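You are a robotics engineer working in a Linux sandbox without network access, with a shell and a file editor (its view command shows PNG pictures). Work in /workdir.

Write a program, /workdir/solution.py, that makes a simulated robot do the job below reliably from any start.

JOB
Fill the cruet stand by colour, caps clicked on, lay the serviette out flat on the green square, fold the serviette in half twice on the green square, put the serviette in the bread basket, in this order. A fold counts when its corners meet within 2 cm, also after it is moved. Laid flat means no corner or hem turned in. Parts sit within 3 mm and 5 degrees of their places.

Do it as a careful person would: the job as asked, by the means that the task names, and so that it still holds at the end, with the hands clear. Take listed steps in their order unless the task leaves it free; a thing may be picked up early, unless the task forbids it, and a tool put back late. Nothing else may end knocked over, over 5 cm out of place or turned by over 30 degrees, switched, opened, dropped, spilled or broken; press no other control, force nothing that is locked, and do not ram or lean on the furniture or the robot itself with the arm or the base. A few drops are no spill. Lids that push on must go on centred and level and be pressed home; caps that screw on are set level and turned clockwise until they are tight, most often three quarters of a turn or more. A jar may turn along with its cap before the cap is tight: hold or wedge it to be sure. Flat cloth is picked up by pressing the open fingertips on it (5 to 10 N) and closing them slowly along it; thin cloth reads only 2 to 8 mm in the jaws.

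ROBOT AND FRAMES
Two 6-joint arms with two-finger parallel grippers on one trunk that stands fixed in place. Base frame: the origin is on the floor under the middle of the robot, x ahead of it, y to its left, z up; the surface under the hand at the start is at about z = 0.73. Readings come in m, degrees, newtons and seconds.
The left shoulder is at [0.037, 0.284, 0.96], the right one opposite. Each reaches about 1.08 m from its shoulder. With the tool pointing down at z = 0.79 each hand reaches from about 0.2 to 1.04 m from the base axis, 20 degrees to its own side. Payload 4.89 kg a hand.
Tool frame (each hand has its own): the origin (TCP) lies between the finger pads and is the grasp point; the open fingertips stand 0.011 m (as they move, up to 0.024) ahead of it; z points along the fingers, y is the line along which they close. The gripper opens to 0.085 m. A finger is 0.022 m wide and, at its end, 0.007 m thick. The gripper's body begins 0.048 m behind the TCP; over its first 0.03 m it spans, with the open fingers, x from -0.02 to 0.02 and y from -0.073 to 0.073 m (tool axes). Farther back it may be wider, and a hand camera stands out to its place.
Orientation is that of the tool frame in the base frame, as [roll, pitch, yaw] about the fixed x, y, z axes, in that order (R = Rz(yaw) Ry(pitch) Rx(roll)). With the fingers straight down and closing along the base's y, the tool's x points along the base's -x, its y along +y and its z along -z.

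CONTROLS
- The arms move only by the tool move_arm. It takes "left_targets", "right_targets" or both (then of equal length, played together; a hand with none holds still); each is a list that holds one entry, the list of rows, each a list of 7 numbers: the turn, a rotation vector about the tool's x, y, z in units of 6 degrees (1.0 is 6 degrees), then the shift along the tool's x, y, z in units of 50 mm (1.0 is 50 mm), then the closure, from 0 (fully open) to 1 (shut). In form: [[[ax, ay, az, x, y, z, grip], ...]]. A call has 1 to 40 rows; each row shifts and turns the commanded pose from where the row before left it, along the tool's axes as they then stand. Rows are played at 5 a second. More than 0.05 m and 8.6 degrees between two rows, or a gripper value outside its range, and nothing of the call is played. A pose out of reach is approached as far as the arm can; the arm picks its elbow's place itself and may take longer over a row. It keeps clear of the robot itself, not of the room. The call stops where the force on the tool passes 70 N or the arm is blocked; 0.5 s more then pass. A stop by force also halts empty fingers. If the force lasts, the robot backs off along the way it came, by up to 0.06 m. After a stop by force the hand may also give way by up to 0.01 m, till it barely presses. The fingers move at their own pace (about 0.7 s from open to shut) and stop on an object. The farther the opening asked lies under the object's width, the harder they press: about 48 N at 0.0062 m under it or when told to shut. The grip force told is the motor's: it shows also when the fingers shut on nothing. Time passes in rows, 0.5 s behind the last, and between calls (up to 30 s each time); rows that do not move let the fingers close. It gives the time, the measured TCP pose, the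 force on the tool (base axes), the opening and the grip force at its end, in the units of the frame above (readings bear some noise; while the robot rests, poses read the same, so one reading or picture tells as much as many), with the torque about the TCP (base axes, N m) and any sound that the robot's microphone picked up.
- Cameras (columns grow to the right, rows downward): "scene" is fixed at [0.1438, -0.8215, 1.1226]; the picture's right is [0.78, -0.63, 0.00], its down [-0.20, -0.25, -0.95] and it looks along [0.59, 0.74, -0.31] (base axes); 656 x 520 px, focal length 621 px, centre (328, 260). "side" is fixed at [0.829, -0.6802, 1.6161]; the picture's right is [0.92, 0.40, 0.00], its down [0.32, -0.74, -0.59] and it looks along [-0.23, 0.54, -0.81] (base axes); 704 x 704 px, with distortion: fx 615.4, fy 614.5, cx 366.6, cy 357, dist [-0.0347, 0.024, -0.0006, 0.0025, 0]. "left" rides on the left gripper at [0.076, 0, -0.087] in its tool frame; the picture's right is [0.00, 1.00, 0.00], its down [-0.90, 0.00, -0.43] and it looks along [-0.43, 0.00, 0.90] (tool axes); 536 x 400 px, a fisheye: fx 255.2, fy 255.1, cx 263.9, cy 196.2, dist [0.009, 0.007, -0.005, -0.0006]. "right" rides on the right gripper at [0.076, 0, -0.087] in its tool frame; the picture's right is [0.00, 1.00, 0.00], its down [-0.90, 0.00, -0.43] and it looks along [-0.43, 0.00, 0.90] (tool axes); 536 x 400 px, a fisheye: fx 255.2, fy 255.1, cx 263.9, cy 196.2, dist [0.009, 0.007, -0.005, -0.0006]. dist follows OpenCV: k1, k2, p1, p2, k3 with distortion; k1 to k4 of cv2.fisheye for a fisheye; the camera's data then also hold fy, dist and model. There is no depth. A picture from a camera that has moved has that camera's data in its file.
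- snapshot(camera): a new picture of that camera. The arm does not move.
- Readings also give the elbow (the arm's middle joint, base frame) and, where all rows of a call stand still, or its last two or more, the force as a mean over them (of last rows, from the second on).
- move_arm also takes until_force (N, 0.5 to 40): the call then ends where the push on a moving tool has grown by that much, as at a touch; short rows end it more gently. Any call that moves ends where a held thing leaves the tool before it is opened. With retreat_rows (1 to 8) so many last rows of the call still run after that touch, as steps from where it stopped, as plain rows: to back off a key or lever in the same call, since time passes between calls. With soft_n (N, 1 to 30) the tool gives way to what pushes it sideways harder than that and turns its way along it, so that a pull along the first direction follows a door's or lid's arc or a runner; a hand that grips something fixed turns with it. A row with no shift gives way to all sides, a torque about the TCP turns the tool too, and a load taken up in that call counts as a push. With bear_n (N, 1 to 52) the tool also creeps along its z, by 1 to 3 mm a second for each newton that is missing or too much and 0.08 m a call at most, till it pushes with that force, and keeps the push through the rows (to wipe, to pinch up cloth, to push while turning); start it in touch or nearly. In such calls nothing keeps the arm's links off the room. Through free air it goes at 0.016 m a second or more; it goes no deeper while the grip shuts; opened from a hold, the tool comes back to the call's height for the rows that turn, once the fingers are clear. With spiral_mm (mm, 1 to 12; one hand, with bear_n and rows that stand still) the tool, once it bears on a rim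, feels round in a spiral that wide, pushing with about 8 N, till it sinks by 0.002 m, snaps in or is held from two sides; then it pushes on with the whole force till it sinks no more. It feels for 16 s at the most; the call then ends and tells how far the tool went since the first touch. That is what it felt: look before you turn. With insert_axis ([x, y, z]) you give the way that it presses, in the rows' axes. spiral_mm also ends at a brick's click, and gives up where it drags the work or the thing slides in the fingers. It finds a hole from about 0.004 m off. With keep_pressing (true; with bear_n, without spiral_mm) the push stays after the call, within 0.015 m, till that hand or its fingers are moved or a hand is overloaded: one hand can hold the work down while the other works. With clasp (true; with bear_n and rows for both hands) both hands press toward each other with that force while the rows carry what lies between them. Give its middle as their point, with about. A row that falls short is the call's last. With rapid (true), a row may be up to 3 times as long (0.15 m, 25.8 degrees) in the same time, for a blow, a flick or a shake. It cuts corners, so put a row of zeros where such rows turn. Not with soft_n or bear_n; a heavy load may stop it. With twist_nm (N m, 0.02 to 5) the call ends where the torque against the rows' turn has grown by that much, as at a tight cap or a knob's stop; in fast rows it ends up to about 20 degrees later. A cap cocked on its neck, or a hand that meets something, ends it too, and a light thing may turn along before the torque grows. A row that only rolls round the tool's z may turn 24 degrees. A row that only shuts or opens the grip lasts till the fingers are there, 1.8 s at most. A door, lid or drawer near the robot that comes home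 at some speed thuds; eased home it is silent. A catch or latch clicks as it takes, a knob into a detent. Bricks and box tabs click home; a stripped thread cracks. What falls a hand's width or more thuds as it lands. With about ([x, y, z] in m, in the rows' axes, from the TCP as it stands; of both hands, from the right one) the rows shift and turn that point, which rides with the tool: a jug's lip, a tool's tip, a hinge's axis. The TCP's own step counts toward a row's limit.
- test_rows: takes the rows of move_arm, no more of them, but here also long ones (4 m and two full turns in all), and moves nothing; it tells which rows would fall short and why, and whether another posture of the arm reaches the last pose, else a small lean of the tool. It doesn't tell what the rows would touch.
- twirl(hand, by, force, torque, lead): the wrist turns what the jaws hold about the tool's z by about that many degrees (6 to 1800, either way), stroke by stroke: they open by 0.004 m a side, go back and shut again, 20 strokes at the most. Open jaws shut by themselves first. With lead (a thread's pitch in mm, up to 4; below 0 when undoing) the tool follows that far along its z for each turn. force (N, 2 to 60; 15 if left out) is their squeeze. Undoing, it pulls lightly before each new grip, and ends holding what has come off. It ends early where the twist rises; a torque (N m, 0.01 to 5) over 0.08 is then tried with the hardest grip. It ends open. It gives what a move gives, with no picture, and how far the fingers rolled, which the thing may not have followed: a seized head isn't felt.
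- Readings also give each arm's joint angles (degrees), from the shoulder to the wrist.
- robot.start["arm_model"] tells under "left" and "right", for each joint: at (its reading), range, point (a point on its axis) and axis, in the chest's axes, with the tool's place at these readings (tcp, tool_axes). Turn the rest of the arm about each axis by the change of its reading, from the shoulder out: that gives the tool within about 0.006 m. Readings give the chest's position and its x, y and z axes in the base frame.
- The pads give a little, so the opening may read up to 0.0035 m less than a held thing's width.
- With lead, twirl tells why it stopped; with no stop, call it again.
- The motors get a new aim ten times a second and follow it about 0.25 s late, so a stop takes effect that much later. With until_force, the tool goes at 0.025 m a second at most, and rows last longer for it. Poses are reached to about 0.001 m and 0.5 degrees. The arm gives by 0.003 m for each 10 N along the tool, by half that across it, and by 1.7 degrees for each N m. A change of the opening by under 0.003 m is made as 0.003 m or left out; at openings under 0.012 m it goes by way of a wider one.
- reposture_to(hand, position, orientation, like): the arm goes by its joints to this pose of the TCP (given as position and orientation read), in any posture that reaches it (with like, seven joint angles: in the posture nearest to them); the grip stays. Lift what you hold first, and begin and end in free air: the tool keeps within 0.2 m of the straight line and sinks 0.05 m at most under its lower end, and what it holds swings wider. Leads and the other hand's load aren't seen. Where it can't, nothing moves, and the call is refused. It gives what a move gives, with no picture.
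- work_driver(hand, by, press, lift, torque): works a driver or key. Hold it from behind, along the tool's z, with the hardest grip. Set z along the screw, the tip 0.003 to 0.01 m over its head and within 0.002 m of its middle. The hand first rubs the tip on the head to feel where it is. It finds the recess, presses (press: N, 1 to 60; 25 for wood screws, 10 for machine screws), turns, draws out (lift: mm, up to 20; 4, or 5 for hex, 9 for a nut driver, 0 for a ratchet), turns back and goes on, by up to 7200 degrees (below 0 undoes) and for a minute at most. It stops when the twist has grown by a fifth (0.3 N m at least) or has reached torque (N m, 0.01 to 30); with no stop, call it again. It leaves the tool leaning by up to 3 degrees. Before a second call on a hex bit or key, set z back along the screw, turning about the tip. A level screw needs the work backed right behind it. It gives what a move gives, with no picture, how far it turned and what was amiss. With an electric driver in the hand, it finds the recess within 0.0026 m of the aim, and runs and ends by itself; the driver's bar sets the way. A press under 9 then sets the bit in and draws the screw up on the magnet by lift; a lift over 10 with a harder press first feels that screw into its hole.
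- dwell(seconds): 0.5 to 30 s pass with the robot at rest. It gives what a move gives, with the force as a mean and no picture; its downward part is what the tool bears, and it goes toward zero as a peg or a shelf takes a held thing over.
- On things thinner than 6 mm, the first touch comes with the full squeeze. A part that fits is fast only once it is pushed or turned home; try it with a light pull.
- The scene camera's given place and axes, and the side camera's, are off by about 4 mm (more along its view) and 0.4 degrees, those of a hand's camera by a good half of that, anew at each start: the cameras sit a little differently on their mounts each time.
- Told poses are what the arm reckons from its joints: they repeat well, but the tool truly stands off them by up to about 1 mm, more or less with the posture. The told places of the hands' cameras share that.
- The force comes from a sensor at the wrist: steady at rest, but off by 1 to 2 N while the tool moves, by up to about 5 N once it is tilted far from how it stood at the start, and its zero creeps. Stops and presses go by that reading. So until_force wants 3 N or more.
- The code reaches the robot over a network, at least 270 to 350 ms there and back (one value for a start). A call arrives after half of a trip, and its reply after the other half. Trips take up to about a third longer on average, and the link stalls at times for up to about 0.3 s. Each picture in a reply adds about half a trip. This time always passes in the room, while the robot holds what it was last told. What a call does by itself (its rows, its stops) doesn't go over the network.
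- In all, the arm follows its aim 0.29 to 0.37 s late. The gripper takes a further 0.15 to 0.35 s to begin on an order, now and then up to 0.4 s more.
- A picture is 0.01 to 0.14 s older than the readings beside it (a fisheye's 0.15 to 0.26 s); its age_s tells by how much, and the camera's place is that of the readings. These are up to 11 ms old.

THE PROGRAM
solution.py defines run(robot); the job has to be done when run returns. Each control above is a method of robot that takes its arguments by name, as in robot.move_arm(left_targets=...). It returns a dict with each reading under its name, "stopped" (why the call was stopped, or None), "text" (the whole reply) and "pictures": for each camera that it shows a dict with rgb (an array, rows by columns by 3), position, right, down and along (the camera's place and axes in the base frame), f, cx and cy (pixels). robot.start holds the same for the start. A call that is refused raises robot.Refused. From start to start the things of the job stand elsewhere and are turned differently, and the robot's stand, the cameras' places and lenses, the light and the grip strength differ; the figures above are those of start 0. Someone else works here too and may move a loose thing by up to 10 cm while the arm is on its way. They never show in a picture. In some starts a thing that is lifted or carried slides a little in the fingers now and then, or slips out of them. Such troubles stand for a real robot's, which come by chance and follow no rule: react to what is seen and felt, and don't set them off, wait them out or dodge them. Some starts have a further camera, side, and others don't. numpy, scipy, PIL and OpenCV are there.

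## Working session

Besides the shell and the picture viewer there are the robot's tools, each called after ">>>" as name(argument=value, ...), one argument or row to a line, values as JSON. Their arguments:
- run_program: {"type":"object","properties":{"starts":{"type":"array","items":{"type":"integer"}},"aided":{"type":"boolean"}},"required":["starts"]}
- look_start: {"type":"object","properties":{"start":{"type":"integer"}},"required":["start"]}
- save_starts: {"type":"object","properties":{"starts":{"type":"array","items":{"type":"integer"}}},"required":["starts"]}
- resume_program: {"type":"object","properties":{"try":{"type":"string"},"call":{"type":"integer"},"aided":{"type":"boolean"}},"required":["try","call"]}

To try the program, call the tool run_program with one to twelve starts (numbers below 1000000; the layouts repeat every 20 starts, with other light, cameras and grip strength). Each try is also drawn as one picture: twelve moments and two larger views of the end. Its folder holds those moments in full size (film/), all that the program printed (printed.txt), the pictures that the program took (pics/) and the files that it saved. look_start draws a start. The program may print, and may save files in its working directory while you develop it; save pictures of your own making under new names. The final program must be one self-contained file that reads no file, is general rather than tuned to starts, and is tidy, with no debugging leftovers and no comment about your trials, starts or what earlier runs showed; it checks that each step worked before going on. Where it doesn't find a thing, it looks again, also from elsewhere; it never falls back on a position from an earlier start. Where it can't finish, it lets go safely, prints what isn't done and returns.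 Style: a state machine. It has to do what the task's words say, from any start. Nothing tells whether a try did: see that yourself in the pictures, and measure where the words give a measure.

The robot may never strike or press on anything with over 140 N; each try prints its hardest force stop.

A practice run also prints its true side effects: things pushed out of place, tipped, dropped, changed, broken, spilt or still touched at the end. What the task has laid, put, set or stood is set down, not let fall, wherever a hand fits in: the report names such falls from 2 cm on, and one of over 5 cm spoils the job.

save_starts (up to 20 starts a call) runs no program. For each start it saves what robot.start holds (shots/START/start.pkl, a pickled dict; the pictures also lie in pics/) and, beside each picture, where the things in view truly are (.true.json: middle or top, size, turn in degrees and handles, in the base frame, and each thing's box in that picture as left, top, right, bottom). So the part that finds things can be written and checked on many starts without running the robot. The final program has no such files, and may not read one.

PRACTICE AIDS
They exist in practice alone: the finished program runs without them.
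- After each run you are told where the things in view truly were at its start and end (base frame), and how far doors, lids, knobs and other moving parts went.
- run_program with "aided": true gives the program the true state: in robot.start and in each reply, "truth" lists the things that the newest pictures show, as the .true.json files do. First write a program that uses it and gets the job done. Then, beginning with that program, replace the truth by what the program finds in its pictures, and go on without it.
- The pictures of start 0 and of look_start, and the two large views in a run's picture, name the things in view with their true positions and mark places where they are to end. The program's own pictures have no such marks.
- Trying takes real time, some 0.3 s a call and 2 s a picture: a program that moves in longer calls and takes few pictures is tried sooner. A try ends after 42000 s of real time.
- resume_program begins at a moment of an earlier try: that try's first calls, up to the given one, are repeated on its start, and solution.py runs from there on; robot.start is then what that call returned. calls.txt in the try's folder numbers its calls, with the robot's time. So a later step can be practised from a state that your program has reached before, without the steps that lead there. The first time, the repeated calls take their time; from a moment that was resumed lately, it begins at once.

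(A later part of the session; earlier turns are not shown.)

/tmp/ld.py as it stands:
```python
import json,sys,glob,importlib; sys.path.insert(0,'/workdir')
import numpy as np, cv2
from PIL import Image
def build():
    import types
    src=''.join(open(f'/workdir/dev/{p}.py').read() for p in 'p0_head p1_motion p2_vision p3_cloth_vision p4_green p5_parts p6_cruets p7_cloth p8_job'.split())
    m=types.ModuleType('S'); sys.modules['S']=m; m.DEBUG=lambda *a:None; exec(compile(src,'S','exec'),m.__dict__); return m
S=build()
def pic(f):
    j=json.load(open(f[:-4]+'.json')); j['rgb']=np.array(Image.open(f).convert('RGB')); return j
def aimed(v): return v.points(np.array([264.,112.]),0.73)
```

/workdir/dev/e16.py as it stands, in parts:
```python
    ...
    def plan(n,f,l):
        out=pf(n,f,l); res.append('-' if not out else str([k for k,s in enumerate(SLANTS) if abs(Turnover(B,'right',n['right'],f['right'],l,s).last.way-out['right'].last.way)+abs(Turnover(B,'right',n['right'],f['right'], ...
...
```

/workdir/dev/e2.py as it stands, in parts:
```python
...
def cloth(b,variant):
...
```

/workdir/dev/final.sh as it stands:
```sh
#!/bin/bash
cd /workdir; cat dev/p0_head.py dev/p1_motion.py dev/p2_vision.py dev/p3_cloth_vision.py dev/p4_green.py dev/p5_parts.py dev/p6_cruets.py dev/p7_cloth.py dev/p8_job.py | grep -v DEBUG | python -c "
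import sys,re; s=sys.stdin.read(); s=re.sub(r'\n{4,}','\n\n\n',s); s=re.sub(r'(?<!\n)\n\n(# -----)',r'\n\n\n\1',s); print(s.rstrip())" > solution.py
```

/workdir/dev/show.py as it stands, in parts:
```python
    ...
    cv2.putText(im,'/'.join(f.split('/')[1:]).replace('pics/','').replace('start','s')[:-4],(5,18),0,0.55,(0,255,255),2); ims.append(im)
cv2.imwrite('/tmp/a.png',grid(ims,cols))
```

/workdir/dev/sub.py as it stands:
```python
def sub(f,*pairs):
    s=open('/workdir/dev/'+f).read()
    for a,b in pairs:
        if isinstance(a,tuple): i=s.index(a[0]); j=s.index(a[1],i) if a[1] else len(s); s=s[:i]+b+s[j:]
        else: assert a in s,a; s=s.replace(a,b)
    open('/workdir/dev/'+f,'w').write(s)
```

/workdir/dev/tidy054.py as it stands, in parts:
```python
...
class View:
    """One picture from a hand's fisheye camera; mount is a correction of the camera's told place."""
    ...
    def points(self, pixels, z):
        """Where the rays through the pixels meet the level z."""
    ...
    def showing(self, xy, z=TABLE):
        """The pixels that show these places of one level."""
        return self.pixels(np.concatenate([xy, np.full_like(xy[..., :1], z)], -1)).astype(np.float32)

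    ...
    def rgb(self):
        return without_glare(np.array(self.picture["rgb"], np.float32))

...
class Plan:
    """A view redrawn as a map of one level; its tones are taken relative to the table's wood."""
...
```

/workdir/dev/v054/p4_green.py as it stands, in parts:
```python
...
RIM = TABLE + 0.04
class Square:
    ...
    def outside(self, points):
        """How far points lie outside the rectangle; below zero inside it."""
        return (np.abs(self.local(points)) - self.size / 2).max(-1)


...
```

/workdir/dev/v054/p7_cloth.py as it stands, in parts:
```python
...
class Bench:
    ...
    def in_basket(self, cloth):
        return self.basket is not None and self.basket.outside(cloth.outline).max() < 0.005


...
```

```bash
cd /workdir/dev; python - <<'E'
from sub import sub
sub('p7_cloth.py',("""        return self.basket is not None and self.basket.outside(cloth.outline).max() < 0.005
""","""        \"\"\"Whether all of the cloth is seen through the basket's mouth.\"\"\"
        view = cloth.plan.view
        mouth = view.points(view.showing(cloth.outline), RIM)
        return self.basket is not None and self.basket.outside(mouth).max() < 0.008
"""))
E
sed -n 60,84p p4_green.py; cat /tmp/bk.py; cd /tmp; python film.py 054 241 0.36 10 | head -90
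```

```text
def wood_before(view, square):
    """How far the table reaches on from the square's middle towards the robot."""
    plan = Plan(view, square.centre, 0.4, TABLE, 0.002)
    runs = square.size[0] / 2 + np.arange(0.012, 0.2, 0.001)
    lines = np.array([[square.point(-run, aside) for run in runs] for aside in np.linspace(-0.1, 0.1, 21)])
    tone = np.stack([plan.sample(layer, lines) for layer in (plan.green, plan.blue, 0.5 * plan.light)], -1)
    unlike = np.median(np.linalg.norm(tone - tone[:, :6].mean(1, keepdims=True), axis=-1), 0)
    return runs[np.argmax(unlike > 0.18)]


def basket_in(view, around):
    """The square patch of wicker, a little yellower than the table, that is the basket; or None."""
    plan = Plan(view, around, 0.4, RIM, 0.004)
    blue, green = (cv2.GaussianBlur(tone, (0, 0), 1.2) for tone in (plan.blue, plan.green))
    wicker = np.float32(ramp(green - blue, 0.03, 0.08) * (green - blue < 0.24) * (np.abs(green) < 0.1) * plan.seen)
    offsets = plan.cell * (np.moveaxis(np.indices((81, 81)), 0, -1) - 40)
    best, found = 0.6, None
    for turn in np.arange(-45, 45, 1.5):
        outside = Square((0, 0), turn, (BASKET, BASKET)).outside(offsets)
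        inner, border = np.float32(outside < -0.004), np.float32((outside > 0) & (outside < 0.02))
        score = cv2.filter2D(wicker, -1, inner / inner.sum() - border / border.sum(), borderType=cv2.BORDER_CONSTANT)
        if score.max() > best:
            best, found = score.max(), Square(plan.xy.reshape(-1, 2)[score.argmax()], turn, (BASKET, BASKET))
    return found

from ld import *
def gained(p,level):
    p=dict(p)
    if level:
        r=np.float32(p['rgb']); k=np.exp(level-S.wood_tones(r)[2]); p['rgb']=np.uint8(np.clip(np.where(r>250,np.maximum(r*k,r if k>1 else 0),r*k),0,255))
    return S.View(p)
if __name__=='__main__':
  rows=[[],[],[],[]]
  for s in (220,222,224,225,227,228,229,230,231):
    f=sorted(glob.glob(f'/workdir/runs/050_start{s}/pics/*_right.png'))[-1]; p=pic(f); out=[]
    for row,level in zip(rows,(0,5.15,5.3,5.45)):
        v=gained(p,level); xy=aimed(v); pl=S.Plan(v,xy,0.32); c=S.Cloth(pl,pl.xy[...,0]>0)
        out.append((round(v.wood[2],2),(c.box().size*1e3).round().astype(int).tolist(),round(c.roughness()*1e3)) if c.found else None)
        t=pl.rgb.clip(0,255).astype(np.uint8).copy(); cs,_=cv2.findContours(c.mask.astype(np.uint8),cv2.RETR_EXTERNAL,cv2.CHAIN_APPROX_NONE); cv2.drawContours(t,cs,-1,(255,0,0),1)
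        row.append(cv2.resize(t[180:460,180:460],None,fx=0.7,fy=0.7,interpolation=cv2.INTER_AREA))
    print(s,*[str(o).replace('np.float32','') for o in out])
  Image.fromarray(np.vstack([np.hstack(r) for r in rows])).save('/tmp/bk.png')
191 left A0.0258 2 0 open 0 flat 0 f2 0 f4 0 box [0.127 0.213] 24 -0.039 0.03 [-0.031 -0.374] lvl 5.20
193 left A0.0259 1 0 open 0 flat 0 f2 0 f4 0 box [0.127 0.213] 24 -0.038 0.028 [-0.03  -0.374] lvl 5.27
195 left A0.0256 2 0 open 0 flat 0 f2 0 f4 0 box [0.127 0.211] 24 -0.041 0.03 [-0.031 -0.375] lvl 5.28
203 left A0.0264 2 1 open 0 flat 0 f2 0 f4 0 box [0.11  0.233] 7 -0.028 0.028 [-0.037 -0.138] lvl 5.23
205 left A0.0264 2 1 open 0 flat 0 f2 0 f4 0 box [0.113 0.233] 2 -0.028 0.03 [-0.033 -0.138] lvl 5.24
224 left A0.0282 0 0 open 0 flat 0 f2 0 f4 0 box [0.107 0.289] -13 -0.052 0.022 [-0.005 -0.176] lvl 5.23
232 left A0.0294 0 0 open 0 flat 0 f2 0 f4 0 box [0.103 0.307] -33 -0.045 0.031 [ 0.059 -0.   ] lvl 5.17
239 left A0.0301 0 0 open 0 flat 0 f2 0 f4 0 box [0.118 0.291] -12 -0.055 0.022 [ 0.123 -0.192] lvl 5.10
247 left A0.0308 1 0 open 0 flat 0 f2 0 f4 0 box [0.11  0.303] 17 -0.05 0.03 [-0.025 -0.06 ] lvl 5.22
249 left A0.0312 1 0 open 0 flat 0 f2 0 f4 0 box [0.112 0.301] 17 -0.052 0.029 [-0.025 -0.058] lvl 5.18
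257 left A0.0319 1 0 open 0 flat 0 f2 0 f4 0 box [0.111 0.317] 26 -0.047 0.033 [0.115 0.079] lvl 5.16
259 left A0.0322 1 0 open 0 flat 0 f2 0 f4 0 box [0.114 0.315] 25 -0.049 0.031 [0.116 0.08 ] lvl 5.14
266 left A0.0321 1 0 open 0 flat 0 f2 0 f4 0 box [0.112 0.322] 7 -0.047 0.034 [ 0.109 -0.139] lvl 5.16
268 left A0.0321 0 0 open 0 flat 0 f2 0 f4 0 box [0.115 0.315] 7 -0.05 0.031 [ 0.111 -0.135] lvl 5.24
276 left A0.0325 1 0 open 0 flat 0 f2 0 f4 0 box [0.112 0.319] 21 -0.048 0.033 [ 0.127 -0.163] lvl 5.22
278 left A0.0327 1 0 open 0 flat 0 f2 0 f4 0 box [0.114 0.317] 21 -0.049 0.031 [ 0.127 -0.161] lvl 5.19
285 left A0.0328 1 0 open 0 flat 0 f2 0 f4 0 box [0.11  0.324] 23 -0.047 0.038 [-0.031  0.011] lvl 5.24
288 left A0.0332 1 0 open 0 flat 0 f2 0 f4 0 box [0.115 0.321] 24 -0.049 0.035 [-0.03   0.013] lvl 5.16
295 left A0.0332 1 0 open 0 flat 0 f2 0 f4 0 box [0.114 0.324] 36 -0.048 0.034 [ 0.091 -0.157] lvl 5.16
297 left A0.0334 1 0 open 0 flat 0 f2 0 f4 0 box [0.116 0.323] 36 -0.049 0.033 [ 0.09  -0.156] lvl 5.19
305 left A0.0330 1 0 open 0 flat 0 f2 0 f4 0 box [0.111 0.326] 25 -0.047 0.037 [-0.03   0.004] lvl 5.34
307 left A0.0335 1 0 open 0 flat 0 f2 0 f4 0 box [0.114 0.325] 26 -0.048 0.035 [-0.029  0.007] lvl 5.10
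314 left A0.0334 1 0 open 0 flat 0 f2 0 f4 0 box [0.114 0.326] 36 -0.047 0.034 [ 0.087 -0.154] lvl 5.20
316 left A0.0336 1 0 open 0 flat 0 f2 0 f4 0 box [0.116 0.323] 36 -0.048 0.033 [ 0.087 -0.152] lvl 5.22
324 left A0.0331 1 0 open 0 flat 0 f2 0 f4 0 box [0.112 0.324] 3 -0.046 0.036 [ 0.068 -0.008] lvl 5.16
326 left A0.0334 1 0 open 0 flat 0 f2 0 f4 0 box [0.115 0.324] 3 -0.048 0.033 [ 0.069 -0.006] lvl 5.19
333 left A0.0330 1 0 open 0 flat 0 f2 0 f4 0 box [0.114 0.323] 22 -0.047 0.033 [ 0.128 -0.127] lvl 5.18
335 left A0.0332 1 0 open 0 flat 0 f2 0 f4 0 box [0.116 0.322] 22 -0.048 0.032 [ 0.128 -0.125] lvl 5.15
343 left A0.0333 1 0 open 0 flat 0 f2 0 f4 0 box [0.112 0.327] 28 -0.047 0.037 [-0.005  0.029] lvl 5.20
345 left A0.0338 1 0 open 0 flat 0 f2 0 f4 0 box [0.116 0.325] 28 -0.048 0.034 [-0.005  0.032] lvl 5.18
352 left A0.0334 1 0 open 0 flat 0 f2 0 f4 0 box [0.115 0.326] 33 -0.048 0.034 [ 0.097 -0.172] lvl 5.17
354 left A0.0337 1 0 open 0 flat 0 f2 0 f4 0 box [0.116 0.326] 33 -0.048 0.034 [ 0.096 -0.171] lvl 5.15
362 left A0.0334 1 0 open 0 flat 0 f2 0 f4 0 box [0.112 0.327] 27 -0.047 0.037 [-0.024  0.005] lvl 5.19
364 left A0.0339 1 0 open 0 flat 0 f2 0 f4 0 box [0.116 0.326] 27 -0.048 0.034 [-0.024  0.008] lvl 5.14
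371 left A0.0335 1 0 open 0 flat 0 f2 0 f4 0 box [0.115 0.327] 38 -0.047 0.035 [ 0.088 -0.148] lvl 5.08
382 left A0.0334 0 0 open 0 flat 0 f2 0 f4 0 box [0.107 0.319] -9 -0.024 0.016 [ 0.007 -0.042] lvl 5.19
389 left A0.0337 0 0 open 0 flat 0 f2 0 f4 0 box [0.106 0.324] 14 -0.021 0.016 [ 0.068 -0.172] lvl 5.18
396 left A0.0343 0 0 open 0 flat 0 f2 0 f4 0 box [0.107 0.328] 16 -0.024 0.015 [-0.027  0.009] lvl 5.22
404 left A0.0343 0 0 open 0 flat 0 f2 0 f4 0 box [0.106 0.327] 19 -0.023 0.017 [ 0.067 -0.173] lvl 5.20
411 left A0.0354 0 0 open 0 flat 0 f2 0 f4 0 box [0.11  0.327] 2 -0.021 0.013 [0.143 0.02 ] lvl 5.08
418 left A0.0371 0 0 open 0 flat 0 f2 0 f4 0 box [0.118 0.321] -26 -0.024 0.012 [-0.008 -0.123] lvl 5.27
426 left A0.0374 0 0 open 0 flat 0 f2 0 f4 0 box [0.121 0.318] -11 -0.027 0.02 [ 0.125 -0.221] lvl 5.16
433 left A0.0390 0 0 open 0 flat 0 f2 0 f4 0 box [0.125 0.322] 21 -0.026 0.02 [-0.01  -0.077] lvl 5.23
440 left A0.0391 0 0 open 0 flat 0 f2 0 f4 0 box [0.128 0.316] 2 -0.024 0.014 [0.061 0.038] lvl 5.16
448 left A0.0401 0 0 open 0 flat 0 f2 0 f4 0 box [0.13  0.316] -14 -0.025 0.015 [-0.062 -0.125] lvl 5.31
455 left A0.0407 0 0 open 0 flat 0 f2 0 f4 0 box [0.132 0.316] 7 -0.027 0.019 [ 0.1   -0.253] lvl 5.22
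462 left A0.0413 0 0 open 0 flat 0 f2 0 f4 0 box [0.133 0.322] 11 -0.029 0.021 [-0.006 -0.046] lvl 5.22
470 left A0.0410 0 0 open 0 flat 0 f2 0 f4 0 box [0.133 0.318] -10 -0.025 0.014 [0.11  0.054] lvl 5.10
477 left A0.0425 0 0 open 0 flat 0 f2 0 f4 0 box [0.137 0.318] -18 -0.026 0.014 [-0.043 -0.121] lvl 5.16
484 left A0.0423 0 0 open 0 flat 0 f2 0 f4 0 box [0.139 0.316] -7 -0.029 0.02 [ 0.113 -0.229] lvl 5.23
492 left A0.0429 0 0 open 0 flat 0 f2 0 f4 0 box [0.142 0.315] 19 -0.03 0.018 [-0.037 -0.085] lvl 5.25
499 left A0.0424 0 0 open 0 flat 0 f2 0 f4 0 box [0.14  0.314] -3 -0.025 0.015 [0.114 0.032] lvl 5.15
506 left A0.0456 0 0 open 0 flat 0 f2 0 f4 0 box [0.156 0.308] -11 -0.029 0.014 [-0.033 -0.138] lvl 5.23
513 left A0.0451 0 0 open 0 flat 0 f2 0 f4 0 box [0.152 0.313] 5 -0.03 0.015 [ 0.102 -0.24 ] lvl 5.18
521 left A0.0458 0 0 open 0 flat 0 f2 0 f4 0 box [0.151 0.318] -5 -0.029 0.014 [ 0.076 -0.013] lvl 5.22
528 left A0.0498 1 0 open 0 flat 0 f2 0 f4 0 box [0.169 0.31 ] -10 -0.037 0.033 [-0.053 -0.159] lvl 5.19
535 left A0.0475 0 0 open 0 flat 0 f2 0 f4 0 box [0.167 0.31 ] -2 -0.037 0.016 [ 0.09  -0.252] lvl 5.21
543 left A0.0480 0 0 open 0 flat 0 f2 0 f4 0 box [0.166 0.314] -15 -0.036 0.016 [ 0.116 -0.03 ] lvl 5.28
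550 left A0.0505 1 0 open 0 flat 0 f2 0 f4 0 box [0.17  0.316] -25 -0.039 0.029 [-0.01  -0.187] lvl 5.19
552 left A0.0502 1 0 open 0 flat 0 f2 0 f4 0 box [0.171 0.314] -25 -0.04 0.029 [-0.008 -0.185] lvl 5.22
567 left A0.0484 0 0 open 0 flat 0 f2 0 f4 0 box [0.285 0.184] 41 -0.05 0.025 [-0.02  -0.195] lvl 5.22
575 left A0.0534 1 0 open 0 flat 0 f2 0 f4 0 box [0.28  0.216] 42 -0.067 0.03 [-0.038 -0.02 ] lvl 5.16
577 left A0.0535 1 0 open 0 flat 0 f2 0 f4 0 box [0.282 0.215] 42 -0.067 0.031 [-0.038 -0.019] lvl 5.21
584 left A0.0521 1 0 open 0 flat 0 f2 0 f4 0 box [0.274 0.212] -4 -0.063 0.026 [ 0.063 -0.145] lvl 5.15
586 left A0.0506 1 0 open 0 flat 0 f2 0 f4 0 box [0.273 0.208] -5 -0.064 0.029 [ 0.064 -0.143] lvl 5.24
596 left A0.0524 1 0 open 0 flat 0 f2 0 f4 0 box [0.276 0.214] -20 -0.065 0.029 [ 0.074 -0.186] lvl 5.19
598 left A0.0517 1 0 open 0 flat 0 f2 0 f4 0 box [0.277 0.21 ] -19 -0.065 0.032 [ 0.074 -0.186] lvl 5.11
612 left A0.0519 1 0 open 0 flat 0 f2 0 f4 0 box [0.27  0.216] -16 -0.064 0.028 [ 0.075 -0.193] lvl 5.27
614 left A0.0512 1 0 open 0 flat 0 f2 0 f4 0 box [0.269 0.213] -16 -0.064 0.029 [ 0.075 -0.193] lvl 5.24
631 left A0.0211 0 0 open 0 flat 0 f2 0 f4 0 box [0.102 0.22 ] 11 -0.038 0.024 [ 0.028 -0.171] lvl 5.18
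639 left A0.0295 0 0 open 0 flat 0 f2 0 f4 0 box [0.128 0.256] 23 -0.048 0.031 [-0.01   0.021] lvl 5.25
646 left A0.0301 0 0 open 0 flat 0 f2 0 f4 0 box [0.133 0.253] 19 -0.051 0.03 [-0.058 -0.204] lvl 5.21
653 left A0.0313 0 0 open 0 flat 0 f2 0 f4 0 box [0.129 0.27 ] -19 -0.053 0.033 [ 0.09 -0.05] lvl 5.18
660 left A0.0316 0 0 open 0 flat 0 f2 0 f4 0 box [0.133 0.266] -21 -0.054 0.033 [-0.071 -0.146] lvl 5.16
668 left A0.0322 0 0 open 0 flat 0 f2 0 f4 0 box [0.133 0.274] -17 -0.055 0.033 [0.039 0.026] lvl 5.22
675 left A0.0315 0 0 open 0 flat 0 f2 0 f4 0 box [0.128 0.277] -26 -0.053 0.033 [-0.054 -0.174] lvl 5.23
686 left A0.0235 1 0 open 0 flat 0 f2 0 f4 0 box [0.127 0.191] 37 -0.029 0.018 [ 0.002 -0.011] lvl 5.16
688 left A0.0232 0 0 open 0 flat 0 f2 0 f4 0 box [0.125 0.19 ] 36 -0.027 0.016 [ 0.003 -0.012] lvl 5.16
695 left A0.0231 1 0 open 0 flat 0 f2 0 f4 0 box [0.121 0.198] 36 -0.029 0.018 [ 0.12  -0.211] lvl 5.20
697 left A0.0229 0 0 open 0 flat 0 f2 0 f4 0 box [0.12  0.199] 33 -0.026 0.017 [ 0.119 -0.212] lvl 5.22
705 left A0.0242 1 0 open 0 flat 0 f2 0 f4 0 box [0.12  0.215] 35 -0.023 0.017 [ 0.006 -0.007] lvl 5.18
707 left A0.0237 1 0 open 0 flat 0 f2 0 f4 0 box [0.119 0.21 ] 33 -0.028 0.016 [ 0.004 -0.008] lvl 5.19
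714 left A0.0231 1 0 open 0 flat 0 f2 0 f4 0 box [0.116 0.217] 4 -0.032 0.014 [-0.016 -0.207] lvl 5.25
716 left A0.0230 1 0 open 0 flat 0 f2 0 f4 0 box [0.116 0.213] 4 -0.033 0.015 [-0.016 -0.207] lvl 5.15
723 left A0.0241 1 0 open 0 flat 0 f2 0 f4 0 box [0.117 0.222] 1 -0.027 0.013 [0.041 0.024] lvl 5.17
725 left A0.0238 1 0 open 0 flat 0 f2 0 f4 0 box [0.118 0.217] 1 -0.029 0.015 [0.041 0.023] lvl 5.08
732 left A0.0238 1 0 open 0 flat 0 f2 0 f4 0 box [0.115 0.225] -6 -0.029 0.014 [-0.011 -0.205] lvl 5.15
734 left A0.0237 1 0 open 0 flat 0 f2 0 f4 0 box [0.116 0.222] -6 -0.03 0.015 [-0.01  -0.205] lvl 5.18
742 left A0.0243 1 0 open 0 flat 0 f2 0 f4 0 box [0.116 0.227] 9 -0.028 0.014 [-0.095 -0.02 ] lvl 5.23
744 left A0.0239 1 0 open 0 flat 0 f2 0 f4 0 box [0.116 0.221] 8 -0.03 0.015 [-0.095 -0.02 ] lvl 5.28
```

View /tmp/f241.png

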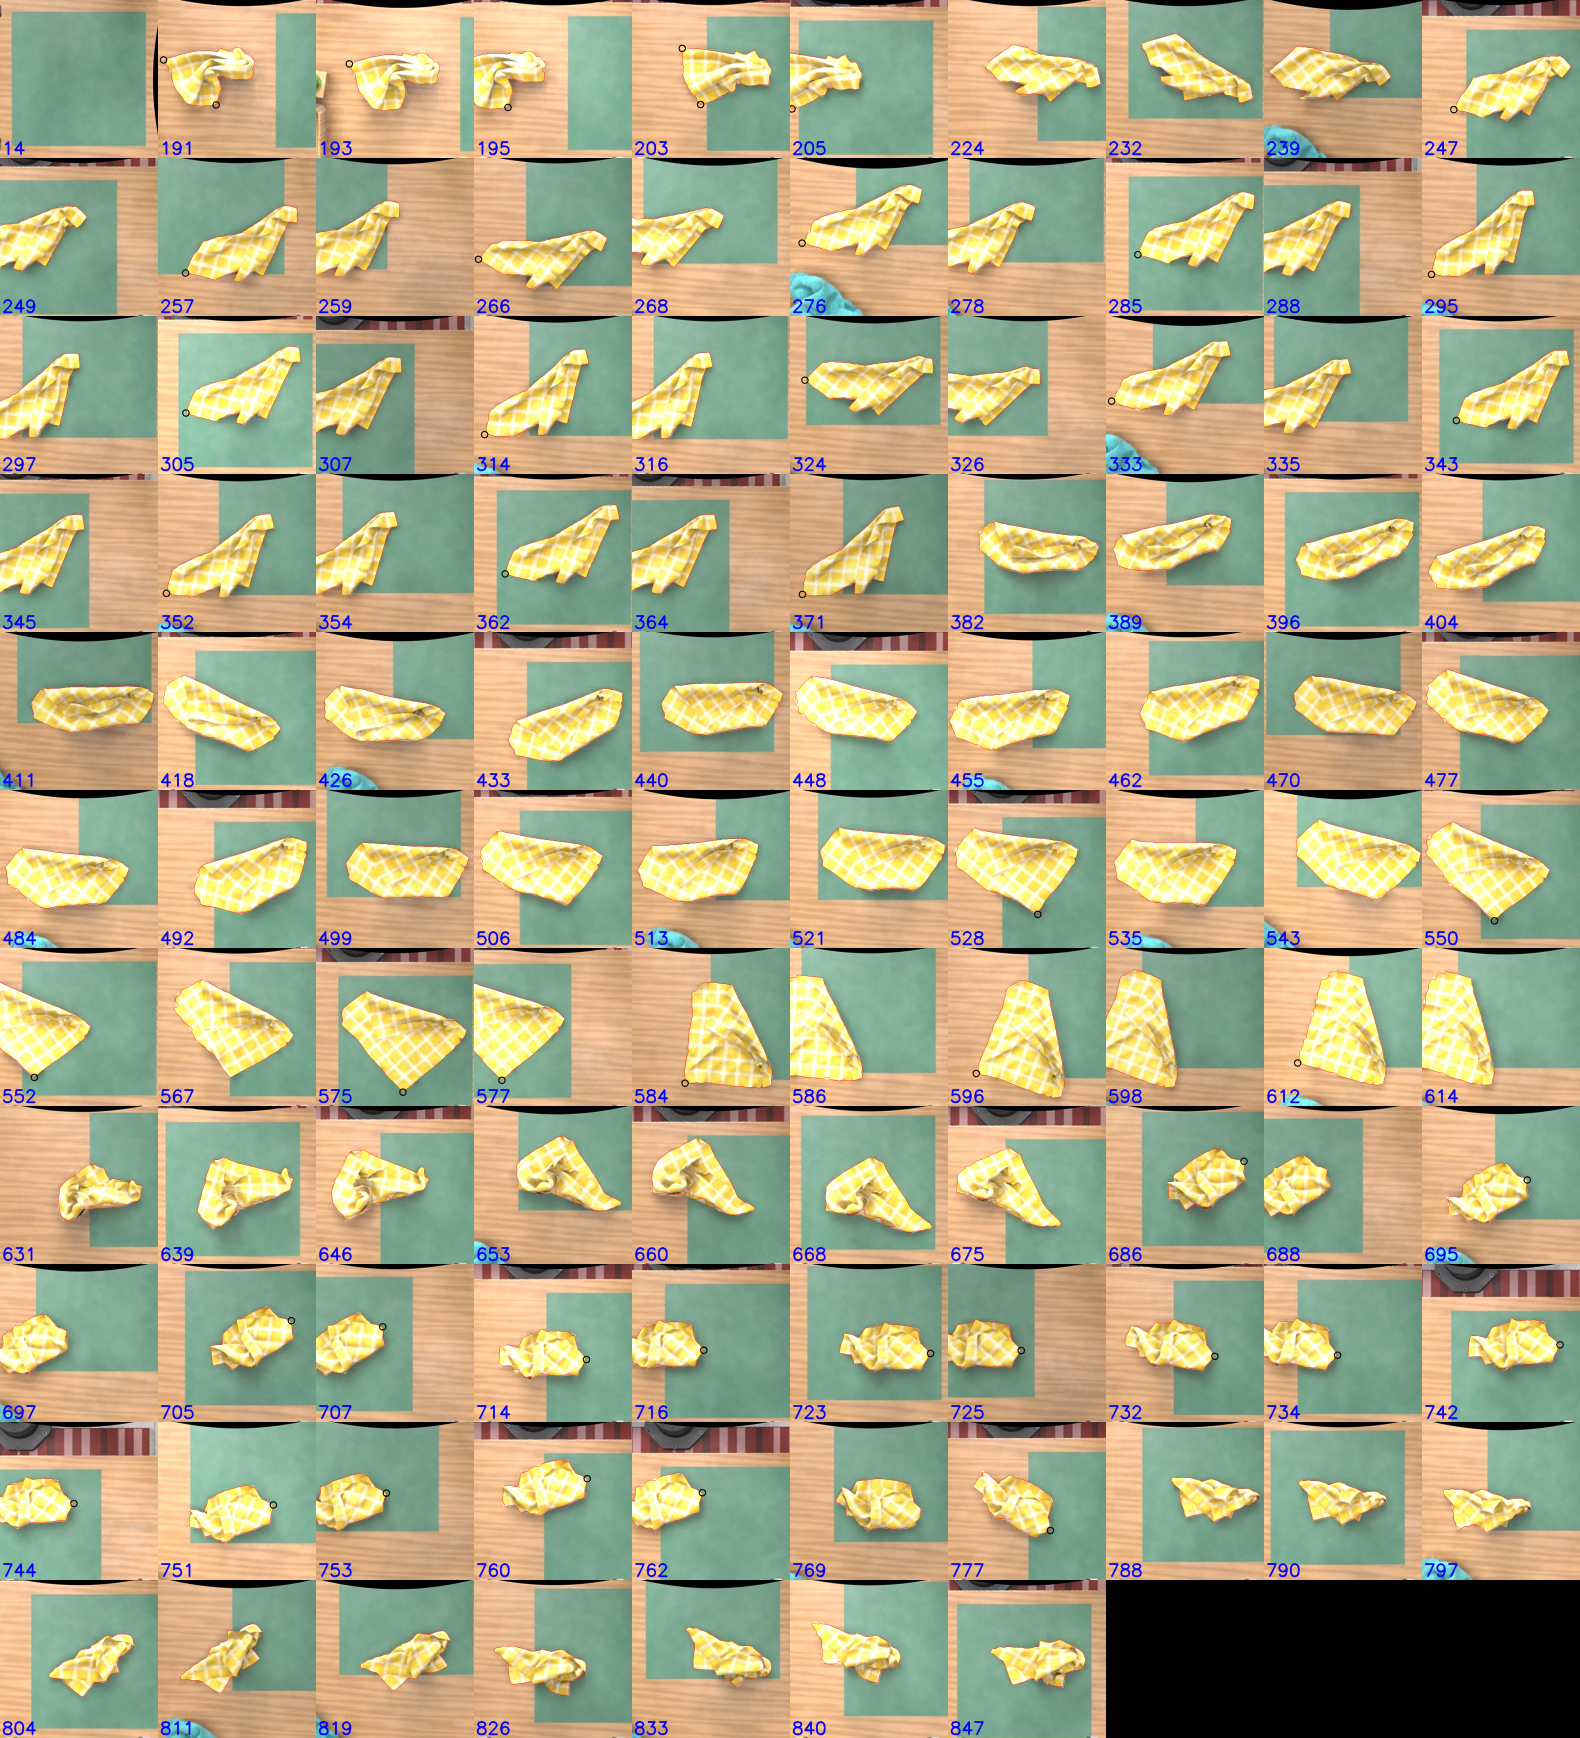

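```bash
cd /workdir; grep -h "STORY" runs/0{4,5}*/printed.txt | cut -c1-200 | tail -70; cat dev/e28.py; cat dev/mk.sh; cat dev/lab7.py
```

```text
def run(robot):
    r=Spy(robot); job=Job(r); job.cruets.missing=lambda:[]
    res=drive(job,job.survey,until=job.find_stand); job.bench.find_basket(); res=drive(job,job.check_cloth,limit=LIMIT)
    if res=='ok':
        for h in HANDS: job.arms.park(h)
    t=r.truth.get('serviette'); C=np.array(t['own_corners'])
    print(res,'layers',job.layers,'spread',round(max(np.linalg.norm(a-b) for a in C for b in C)*1e3),''.join(STORY),round(r.clock),round(time.time()-r.t0))
LIMIT=4800
#!/bin/bash
cd /workdir; cat dev/p0_head.py dev/p1_motion.py dev/p2_vision.py dev/p3_cloth_vision.py dev/p4_green.py dev/p5_parts.py dev/p6_cruets.py dev/p7_cloth.py dev/p8_job.py dev/spy.py "$@" > solution.py
def DEBUG(*a): log('  D',*a)
def draw(cloth,tag,truth=None):
    draw.k=getattr(draw,'k',0)+1; pl=cloth.plan
    im=np.clip(pl.rgb,0,255).astype(np.uint8)[:,:,::-1].copy(); px=lambda q:tuple(map(int,((np.asarray(q)[:2]-pl.origin)/pl.cell)[::-1].round()))
    if truth:
        for i,q in enumerate(truth['own_corners']): cv2.circle(im,px(q),3,(255,0,0),-1); cv2.putText(im,str(i),px(np.array(q[:2])+0.004),0,0.6,(255,0,0),2)
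    for w in getattr(cloth,'wedges',[]):
        ok=any(w is c for c in cloth.corners)
        if ok: cv2.circle(im,px(w.tip),9,(0,0,0),2)
        elif w.match>0.55: cv2.circle(im,px(w.tip),9,(0,0,255),2)
    c=px(cloth.centre if cloth.found else pl.xy[320,320]); x0,y0=np.clip(np.array(c)-220,0,im.shape[0]-440); im=im[y0:y0+440,x0:x0+440].copy()
    cv2.putText(im,tag+(f" {truth['lies_open']}" if truth else ''),(5,428),0,1.3,(0,0,255),4); cv2.imwrite(f'look_{draw.k:02d}.png',im)
TAG=['heap']; STORY=[]
def traced(cls,**names):
    for name,letter in names.items():
        def wrap_(f,name=name,letter=letter):
            def g(s,*a,**k):
                log('DO',name,'call',s.arms.robot.n); TAG[0]=name[:7]; STORY.append(letter); return f(s,*a,**k)
            return g
        setattr(cls,name,wrap_(getattr(cls,name)))
traced(Spreader,square_up='q',tease='t',lift_and_lay='L',set_down='!',strip='p',spin='o',shake_out='H')
traced(Folder,to_edge='e',draw_back='b',fold='F',turn_half='u',corners_to_edge='c',into_basket='B')
traced(Cruets,find_stand='S',take_stock='k',pick='.',put_back='<',take_off='^',search='y',turn_upright='T')
def corners(r): return str((np.array(r.truth['serviette']['own_corners'])*1e3).round().astype(int).tolist()).replace(' ','') if 'serviette' in r.truth else ''
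_look=Bench.look
def look_(s,*a,**k):
    cl=_look(s,*a,**k); r=s.arms.robot; t=r.truth.get('serviette'); draw(cl,TAG[0],t); b=cl.box(); o=b.outside(cl.outline)
    log('LOOK',draw.k,TAG[0],'A%.4f'%cl.area,len(cl.corners),len(list(cl.hems())),'open',cl.open,'flat',cl.flat(0.008),'f2',cl.folded(2),'f4',cl.folded(4),'box',b.size.round(3),round(b.turn),round(o.min(),3),round(o.max(),3),'pic',r.n)
    if t:
        C=np.array(t['own_corners']); d=lambda i,j:round(np.linalg.norm(C[i]-C[j])*1e3); log('TRUE',t['lies_open'],t['top_z'],corners(r),'sides',[d(i,i-1) for i in range(4)],'diags',d(0,2),d(1,3))
    return cl
Bench.look=look_
_pinch=Fingers.pinch
def pinch_(s,hand,*a,**k):
    try: _pinch(s,hand,*a,**k)
    finally: log('P',hand,s.arms.width(hand))
Fingers.pinch=pinch_
_release=Fingers.release
def release_(s,*a,**k):
    r=s.arms.robot; r.snapshot(camera='scene'); log('ARCEND',corners(r)); _release(s,*a,**k)
Fingers.release=release_
_take=Eyes.take
def take_(s,hand):
    v=_take(s,hand); r=s.arms.robot; SHOWN.append(dict(n=r.n,hand=hand,state=STATE[0],mount=s.mount[hand].tolist(),truth={k:{a:t[a] for a in('centre','yaw','tilt','foot_top_z','own_corners') if a in t} for k,t in r.truth.items() if 'cruet' in k or 'cap' in k or k in('serviette','bread basket')})); json.dump(SHOWN,open('shown.json','w')); return v
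import json,traceback
SHOWN=[]; STATE=['']; Eyes.take=take_
def drive(job,state,until=None,limit=9000):
    r=job.arms.robot
    try:
        while state and state!=until:
            if time.time()-r.t0>limit: return 'TIME'
            STATE[0]=state.__name__; log('STATE',state.__name__,job.part if 'part' in state.__name__ else '','call',r.n); state=state()
        return 'ok'
    except Exception as e:
        log(traceback.format_exc()); return 'FAIL '+repr(e)
```

```bash
cd /workdir; grep -h "^\(ok\|TIME\|FAIL\)" runs/0{3,4,5}*/printed.txt | cut -c1-150 | tail -75; grep -n "DEBUG" dev/p7_cloth.py dev/p8_job.py | head
```

```text
FAIL pepper cap Stuck('the pepper cap is not to be seen on the table') {'centre': [0.749, -0.571, 0.022], 'tilt': 90}
FAIL salt cruet Stuck("the salt cruet won't go into its place") {'centre': [0.805, 0.064, 0.758], 'tilt': 0}
FAIL salt cap Stuck('the salt cap is not to be seen on the table') {'centre': [0.753, -0.1, 0.752], 'tilt': 38}
FAIL salt cap Stuck('the salt cap is not to be seen on the table') {'centre': [0.709, -0.444, 0.747], 'tilt': 0}
FAIL oil cruet Stuck('the oil cruet is not to be seen on the table') {'centre': [0.433, -0.153, 0.75], 'tilt': 90}
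FAIL pepper cap Stuck('the pepper cap is not to be seen on the table') {'centre': [0.746, -0.55, 0.747], 'tilt': 110}
ok layers 4 spread 9 Sk....<Sk.....tLqeFueFcB 718 3298
TIME layers 0 spread 393 Sk........tttLpLpLL!ttttL!HttttLtLL!LLtL 1130 6627
TIME layers 1 spread 417 Sk........tLeFuLLtLLeFueFcBHttLLqqe 1139 6642
TIME layers 0 spread 198 Sk.......k..ttLqeFueFcBHttLL!L!L!tL!ttttLHt 1129 6674
TIME layers 0 spread 393 Sk.<Sk...<Sk......ttLL!ttLLtL!LtLHtttttttttL!LtttL 1274 6963
ok layers 4 spread 18 Sk........tttLqeFueFcB 686 3290
TIME layers 0 spread 316 Sk........ttLLLpLLtLLtLLtHttLttL!tt 1108 6604
TIME layers 0 spread 280 Sk........<Sk.Tk.<Sk.k.T.tL!LtqeFueFcBHtLLLtL 1305 6700
TIME layers 0 spread 290 Sk........tLLLtLLtLqqLqqLtLLtLpHtL 1086 6663
ok layers 4 spread 30 Sk........tttLL!L!LL!LeFueFcB 884 4544
TIME layers 0 spread 348 Sk........ttttLpLpLLtLLtLHtttttLtttL!ttt 1162 6616
ok layers 4 spread 13 Sk.<Sk........ttLeFuLLtLL!LqqeFueFcB 1102 5984
ok pqq 638
ok layers 4 spread 18 ttttLpqeFueFcB 442 3132
TIME layers 4 spread 9 ttttLtL!ttttLLpqqeFueFcB 696 4947
ok layers 4 spread 20 tLoqpqeFuebeFcB 473 3310
ok layers 4 spread 7 tLqeFueFcB 360 2675
ok layers 4 spread 24 ttttLtpopqqeFueFcB 568 4017
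ok layers 4 spread 18 tLqeFueFcB 346 2593
ok layers 4 spread 7 tLeFueFcB 343 2530
ok layers 4 spread 10 tLooLqeFueFcB 441 3284
ok layers 4 spread 18 ttttpqeFueFcB 391 2840
ok layers 4 spread 8 ttLpqqeFueFcB 448 3191
ok layers 4 spread 18 tttLopoqeFueFcB 474 3290
TIME layers 0 spread 279 tLopooLooL!ooLoqeFuLL 669 5133
ok layers 4 spread 14 Sk........tttLeFueFcB 685 3972
ok layers 4 spread 16 Sk.......<Sk.<Sk.T..ttttLttLtttLoqeFueFcB 1085 6711
ok layers 4 spread 4 Sk.....k....tLpLeFueFcB 777 4611
ok layers 4 spread 9 Sk...<Sk.k.....<Sk.T..tLeFueFcB 843 4452
FAIL Stuck('the oil cruet is not to be seen on the table') layers 0 spread 198 Sky 210 832
ok layers 4 spread 6 Sk......<Sk...tttLqeFueFcB 784 4378
FAIL Stuck('the pepper cap is not to be seen on the table') layers 0 spread 187 Sk.......k..<Sk.Tk.Tky 641 2632
ok layers 4 spread 17 Sk........tL!L!LqeFueFcB 776 4484
TIME layers 2 spread 14 Sk........tttttLtLooppppLoqoqqpppqeFueF 1133 7426
ok layers 4 spread 10 Sk........tttLL!L!L!LqoqeFueFcB 878 5321
ok layers 4 spread 6 Sk........tLpopqqeFuebeFcB 876 5111
ok layers 4 spread 6 Sk.<Sk.....<Sk....ttLpqqeFueFcB 923 5065
ok Tky.
```

```bash
cd /workdir; for r in 050 054; do for d in runs/${r}_start*; do echo $d $(ls $d/pics/*_left.png $d/pics/*_right.png | wc -l) $(tail -1 $d/calls.txt | cut -c1-60); done; done
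```

```text
runs/050_start220 94 489 1077.2 s move_arm
runs/050_start221 41 103 354.4 s move_arm
runs/050_start222 71 373 863.0 s move_arm
runs/050_start223 89 370 799.1 s move_arm
runs/050_start224 68 391 881.4 s move_arm
runs/050_start225 93 533 1248.3 s move_arm
runs/050_start226 59 293 596.7 s move_arm
runs/050_start227 63 329 737.7 s move_arm
runs/050_start228 57 302 647.7 s move_arm
runs/050_start229 67 350 797.9 s move_arm
runs/050_start230 59 298 706.5 s move_arm
runs/050_start231 71 365 821.1 s move_arm
runs/054_start232 67 368 771.6 s move_arm
runs/054_start233 65 344 718.5 s move_arm
runs/054_start234 62 351 759.0 s move_arm
runs/054_start235 54 326 659.8 s move_arm
runs/054_start236 64 398 757.5 s move_arm
runs/054_start237 60 351 692.9 s move_arm
runs/054_start238 60 386 819.8 s move_arm
runs/054_start239 63 388 764.1 s move_arm
runs/054_start240 168 1080 2383.2 s move_arm
runs/054_start241 146 792 1852.7 s move_arm
runs/054_start242 64 334 694.7 s move_arm
runs/054_start243 53 319 665.9 s move_arm
```

```bash
cd /workdir; ls runs/054_start237; ls runs/054_start237/film | head -20; grep -l "own_corners" -r runs/054_start237 | head; ls runs | tail -40 | tr '\n' ' '
```

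```text
calls.txt
film
film.png
pics
printed.txt
solution.py
00_0s.png
01_31s.png
02_65s.png
03_100s.png
04_130s.png
05_164s.png
06_219s.png
07_288s.png
08_359s.png
09_452s.png
10_566s.png
11_693s.png
048_start210 048_start211 048_start213 048_start214 048_start215 048_start216 048_start217 048_start218 048_start219 049_start214 050_start220 050_start221 050_start222 050_start223 050_start224 050_start225 050_start226 050_start227 050_start228 050_start229 050_start230 050_start231 051_start226 052_start16 052_start18 052_start3 052_start6 053_start226 054_start232 054_start233 054_start234 054_start235 054_start236 054_start237 054_start238 054_start239 054_start240 054_start241 054_start242 054_start243 
```

```bash
cd /workdir; for d in runs/04[5-9]_start*; do [ -f $d/log.txt ] && { echo "== $d"; grep -A12 "^.*DO into_basket" $d/log.txt | grep "ARCEND\|TRUE" | cut -c1-170 | tail -2;  grep -B8 "DO into_basket" $d/log.txt | grep TRUE | tail -1 | cut -c1-130; }; done 2>/dev/null | head -120
```

```text
== runs/045_start180
TRUE 0.26 0.746 [[458,279,722],[452,280,724],[442,276,723],[444,273,728]] sides [16, 6, 11, 6] diags 16 11
== runs/045_start181
TRUE 0.26 0.745 [[441,240,725],[447,238,726],[451,239,719],[443,239,726]] sides [2, 6, 8, 11] diags 12 4
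== runs/045_start182
TRUE 0.26 0.746 [[440,101,721],[441,101,726],[450,94,720],[454,91,729]] sides [19, 5, 13, 10] diags 12 17
== runs/045_start183
TRUE 0.25 0.746 [[342,246,723],[346,239,725],[342,243,725],[354,248,712]] sides [16, 8, 6, 18] diags 4 18
== runs/045_start184
TRUE 0.26 0.748 [[340,245,723],[346,248,727],[350,249,711],[355,234,732]] sides [21, 8, 17, 26] diags 16 17
== runs/045_start185
TRUE 0.25 0.748 [[449,190,727],[450,205,731],[445,197,729],[451,192,723]] sides [5, 16, 10, 10] diags 8 15
== runs/045_start186
TRUE 0.26 0.747 [[346,218,724],[351,217,729],[347,216,733],[348,216,719]] sides [6, 7, 6, 14] diags 9 10
== runs/045_start187
TRUE 0.26 0.745 [[446,191,717],[446,194,723],[445,193,726],[451,195,712]] sides [8, 7, 3, 15] diags 9 12
== runs/045_start189
TRUE 0.26 0.746 [[396,150,722],[399,149,726],[389,156,724],[389,159,730]] sides [14, 5, 12, 7] diags 9 15
== runs/045_start192
TRUE 0.26 0.743 [[446,196,723],[447,192,725],[444,199,724],[448,197,719]] sides [5, 5, 8, 7] diags 4 8
== runs/045_start194
TRUE 0.26 0.747 [[390,211,725],[392,212,727],[397,201,724],[403,201,728]] sides [17, 3, 12, 7] diags 12 16
== runs/045_start196
== runs/046_start194
== runs/047_start194
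== runs/048_start202
ARCEND [[802,-577,784],[813,-582,790],[812,-582,791],[802,-574,780]]
TRUE 0.26 0.747 [[441,108,716],[446,99,726],[444,99,727],[449,111,709]] sides [11, 14, 2, 22] diags 15 21
== runs/048_start204
ARCEND [[724,-430,787],[728,-431,789],[724,-432,790],[722,-431,790]]
TRUE 0.26 0.749 [[350,241,719],[350,240,728],[347,241,730],[348,243,741]] sides [22, 9, 4, 11] diags 11 13
== runs/048_start208
ARCEND [[710,-431,793],[712,-431,793],[713,-429,789],[711,-429,790]]
TRUE 0.26 0.744 [[344,238,722],[346,238,729],[346,238,722],[345,240,722]] sides [2, 7, 7, 2] diags 2 7
== runs/048_start210
ARCEND [[808,-492,789],[816,-495,793],[811,-493,792],[809,-490,786]]
TRUE 0.25 0.744 [[442,199,722],[447,193,724],[444,197,723],[449,200,710]] sides [14, 8, 5, 14] diags 3 16
== runs/048_start211
== runs/048_start213
ARCEND [[816,-320,787],[818,-323,791],[816,-323,791],[815,-320,786]]
TRUE 0.26 0.745 [[446,244,723],[447,239,724],[446,241,725],[447,242,720]] sides [4, 5, 2, 5] diags 4 5
== runs/048_start214
== runs/048_start215
ARCEND [[708,-425,785],[700,-417,778],[698,-426,786],[710,-426,785]]
TRUE 0.26 0.748 [[350,236,727],[349,251,728],[343,242,731],[351,235,725]] sides [2, 15, 11, 12] diags 10 16
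== runs/048_start216
== runs/048_start217
ARCEND [[719,-484,790],[716,-483,789],[723,-486,791],[722,-484,789]]
TRUE 0.26 0.747 [[344,211,724],[342,214,725],[346,205,715],[345,210,725]] sides [2, 4, 14, 11] diags 11 5
== runs/048_start218
ARCEND [[710,-378,787],[709,-376,786],[713,-381,792],[710,-380,791]]
TRUE 0.26 0.742 [[348,286,711],[346,291,717],[347,283,720],[343,287,727]] sides [17, 8, 9, 9] diags 10 11
== runs/048_start219
ARCEND [[693,-478,791],[697,-477,792],[692,-474,787],[690,-473,786]]
TRUE 0.26 0.743 [[342,212,721],[347,210,725],[344,214,717],[342,217,721]] sides [5, 7, 9, 5] diags 5 9
== runs/049_start214
```

```bash
cd /workdir/runs/054_start237; ls pics | sort -n | tail -8; tail -32 calls.txt; cd /tmp; python - <<'E'
from ld import *
import os
fs=sorted(glob.glob('/workdir/runs/054_start237/pics/*_left.png')+glob.glob('/workdir/runs/054_start237/pics/*_right.png'),key=lambda f:int(os.path.basename(f).split('_')[0]))[-7:]
T=[]
for f in fs:
    p=pic(f); v=S.View(p)
    if v.eye[2]>1.05 and abs(v.eye[2]-1.09)<0.03:
        xy=aimed(v); pl=S.Plan(v,xy,0.16,cell=0.0008); t=pl.rgb.clip(0,255).astype(np.uint8)
    else: t=cv2.resize(p['rgb'][:,68:468],(400,400))
    t=cv2.resize(t,(400,400)); cv2.putText(t,os.path.basename(f),(5,390),0,1,(0,0,255),2); T.append(t)
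T.append(np.zeros_like(T[0]))
Image.fromarray(np.vstack([np.hstack(T[:4]),np.hstack(T[4:])])).save('/tmp/a.png')
E
```

```text
369_right.json
369_right.png
380_left.json
380_left.png
388_right.json
388_right.png
394_right.json
394_right.png
320 607.4 s move_arm
321 609.9 s move_arm
322 614.8 s move_arm
323 621.1 s move_arm
324 621.5 s snapshot
325 625.0 s move_arm
326 628.2 s move_arm
327 628.5 s snapshot
328 629.4 s test_rows
329 629.7 s test_rows
330 632.8 s move_arm
331 637.0 s move_arm
332 638.3 s move_arm
333 640.0 s move_arm
334 645.0 s move_arm
335 646.3 s move_arm
336 649.6 s move_arm
337 650.0 s snapshot
338 653.6 s move_arm
339 658.7 s move_arm
340 661.0 s move_arm
341 663.4 s move_arm
342 665.1 s move_arm
343 671.7 s move_arm
344 672.1 s snapshot
345 674.9 s move_arm
346 681.3 s move_arm
347 683.4 s move_arm
348 685.7 s move_arm
349 688.9 s move_arm
350 689.2 s snapshot
351 692.9 s move_arm
```

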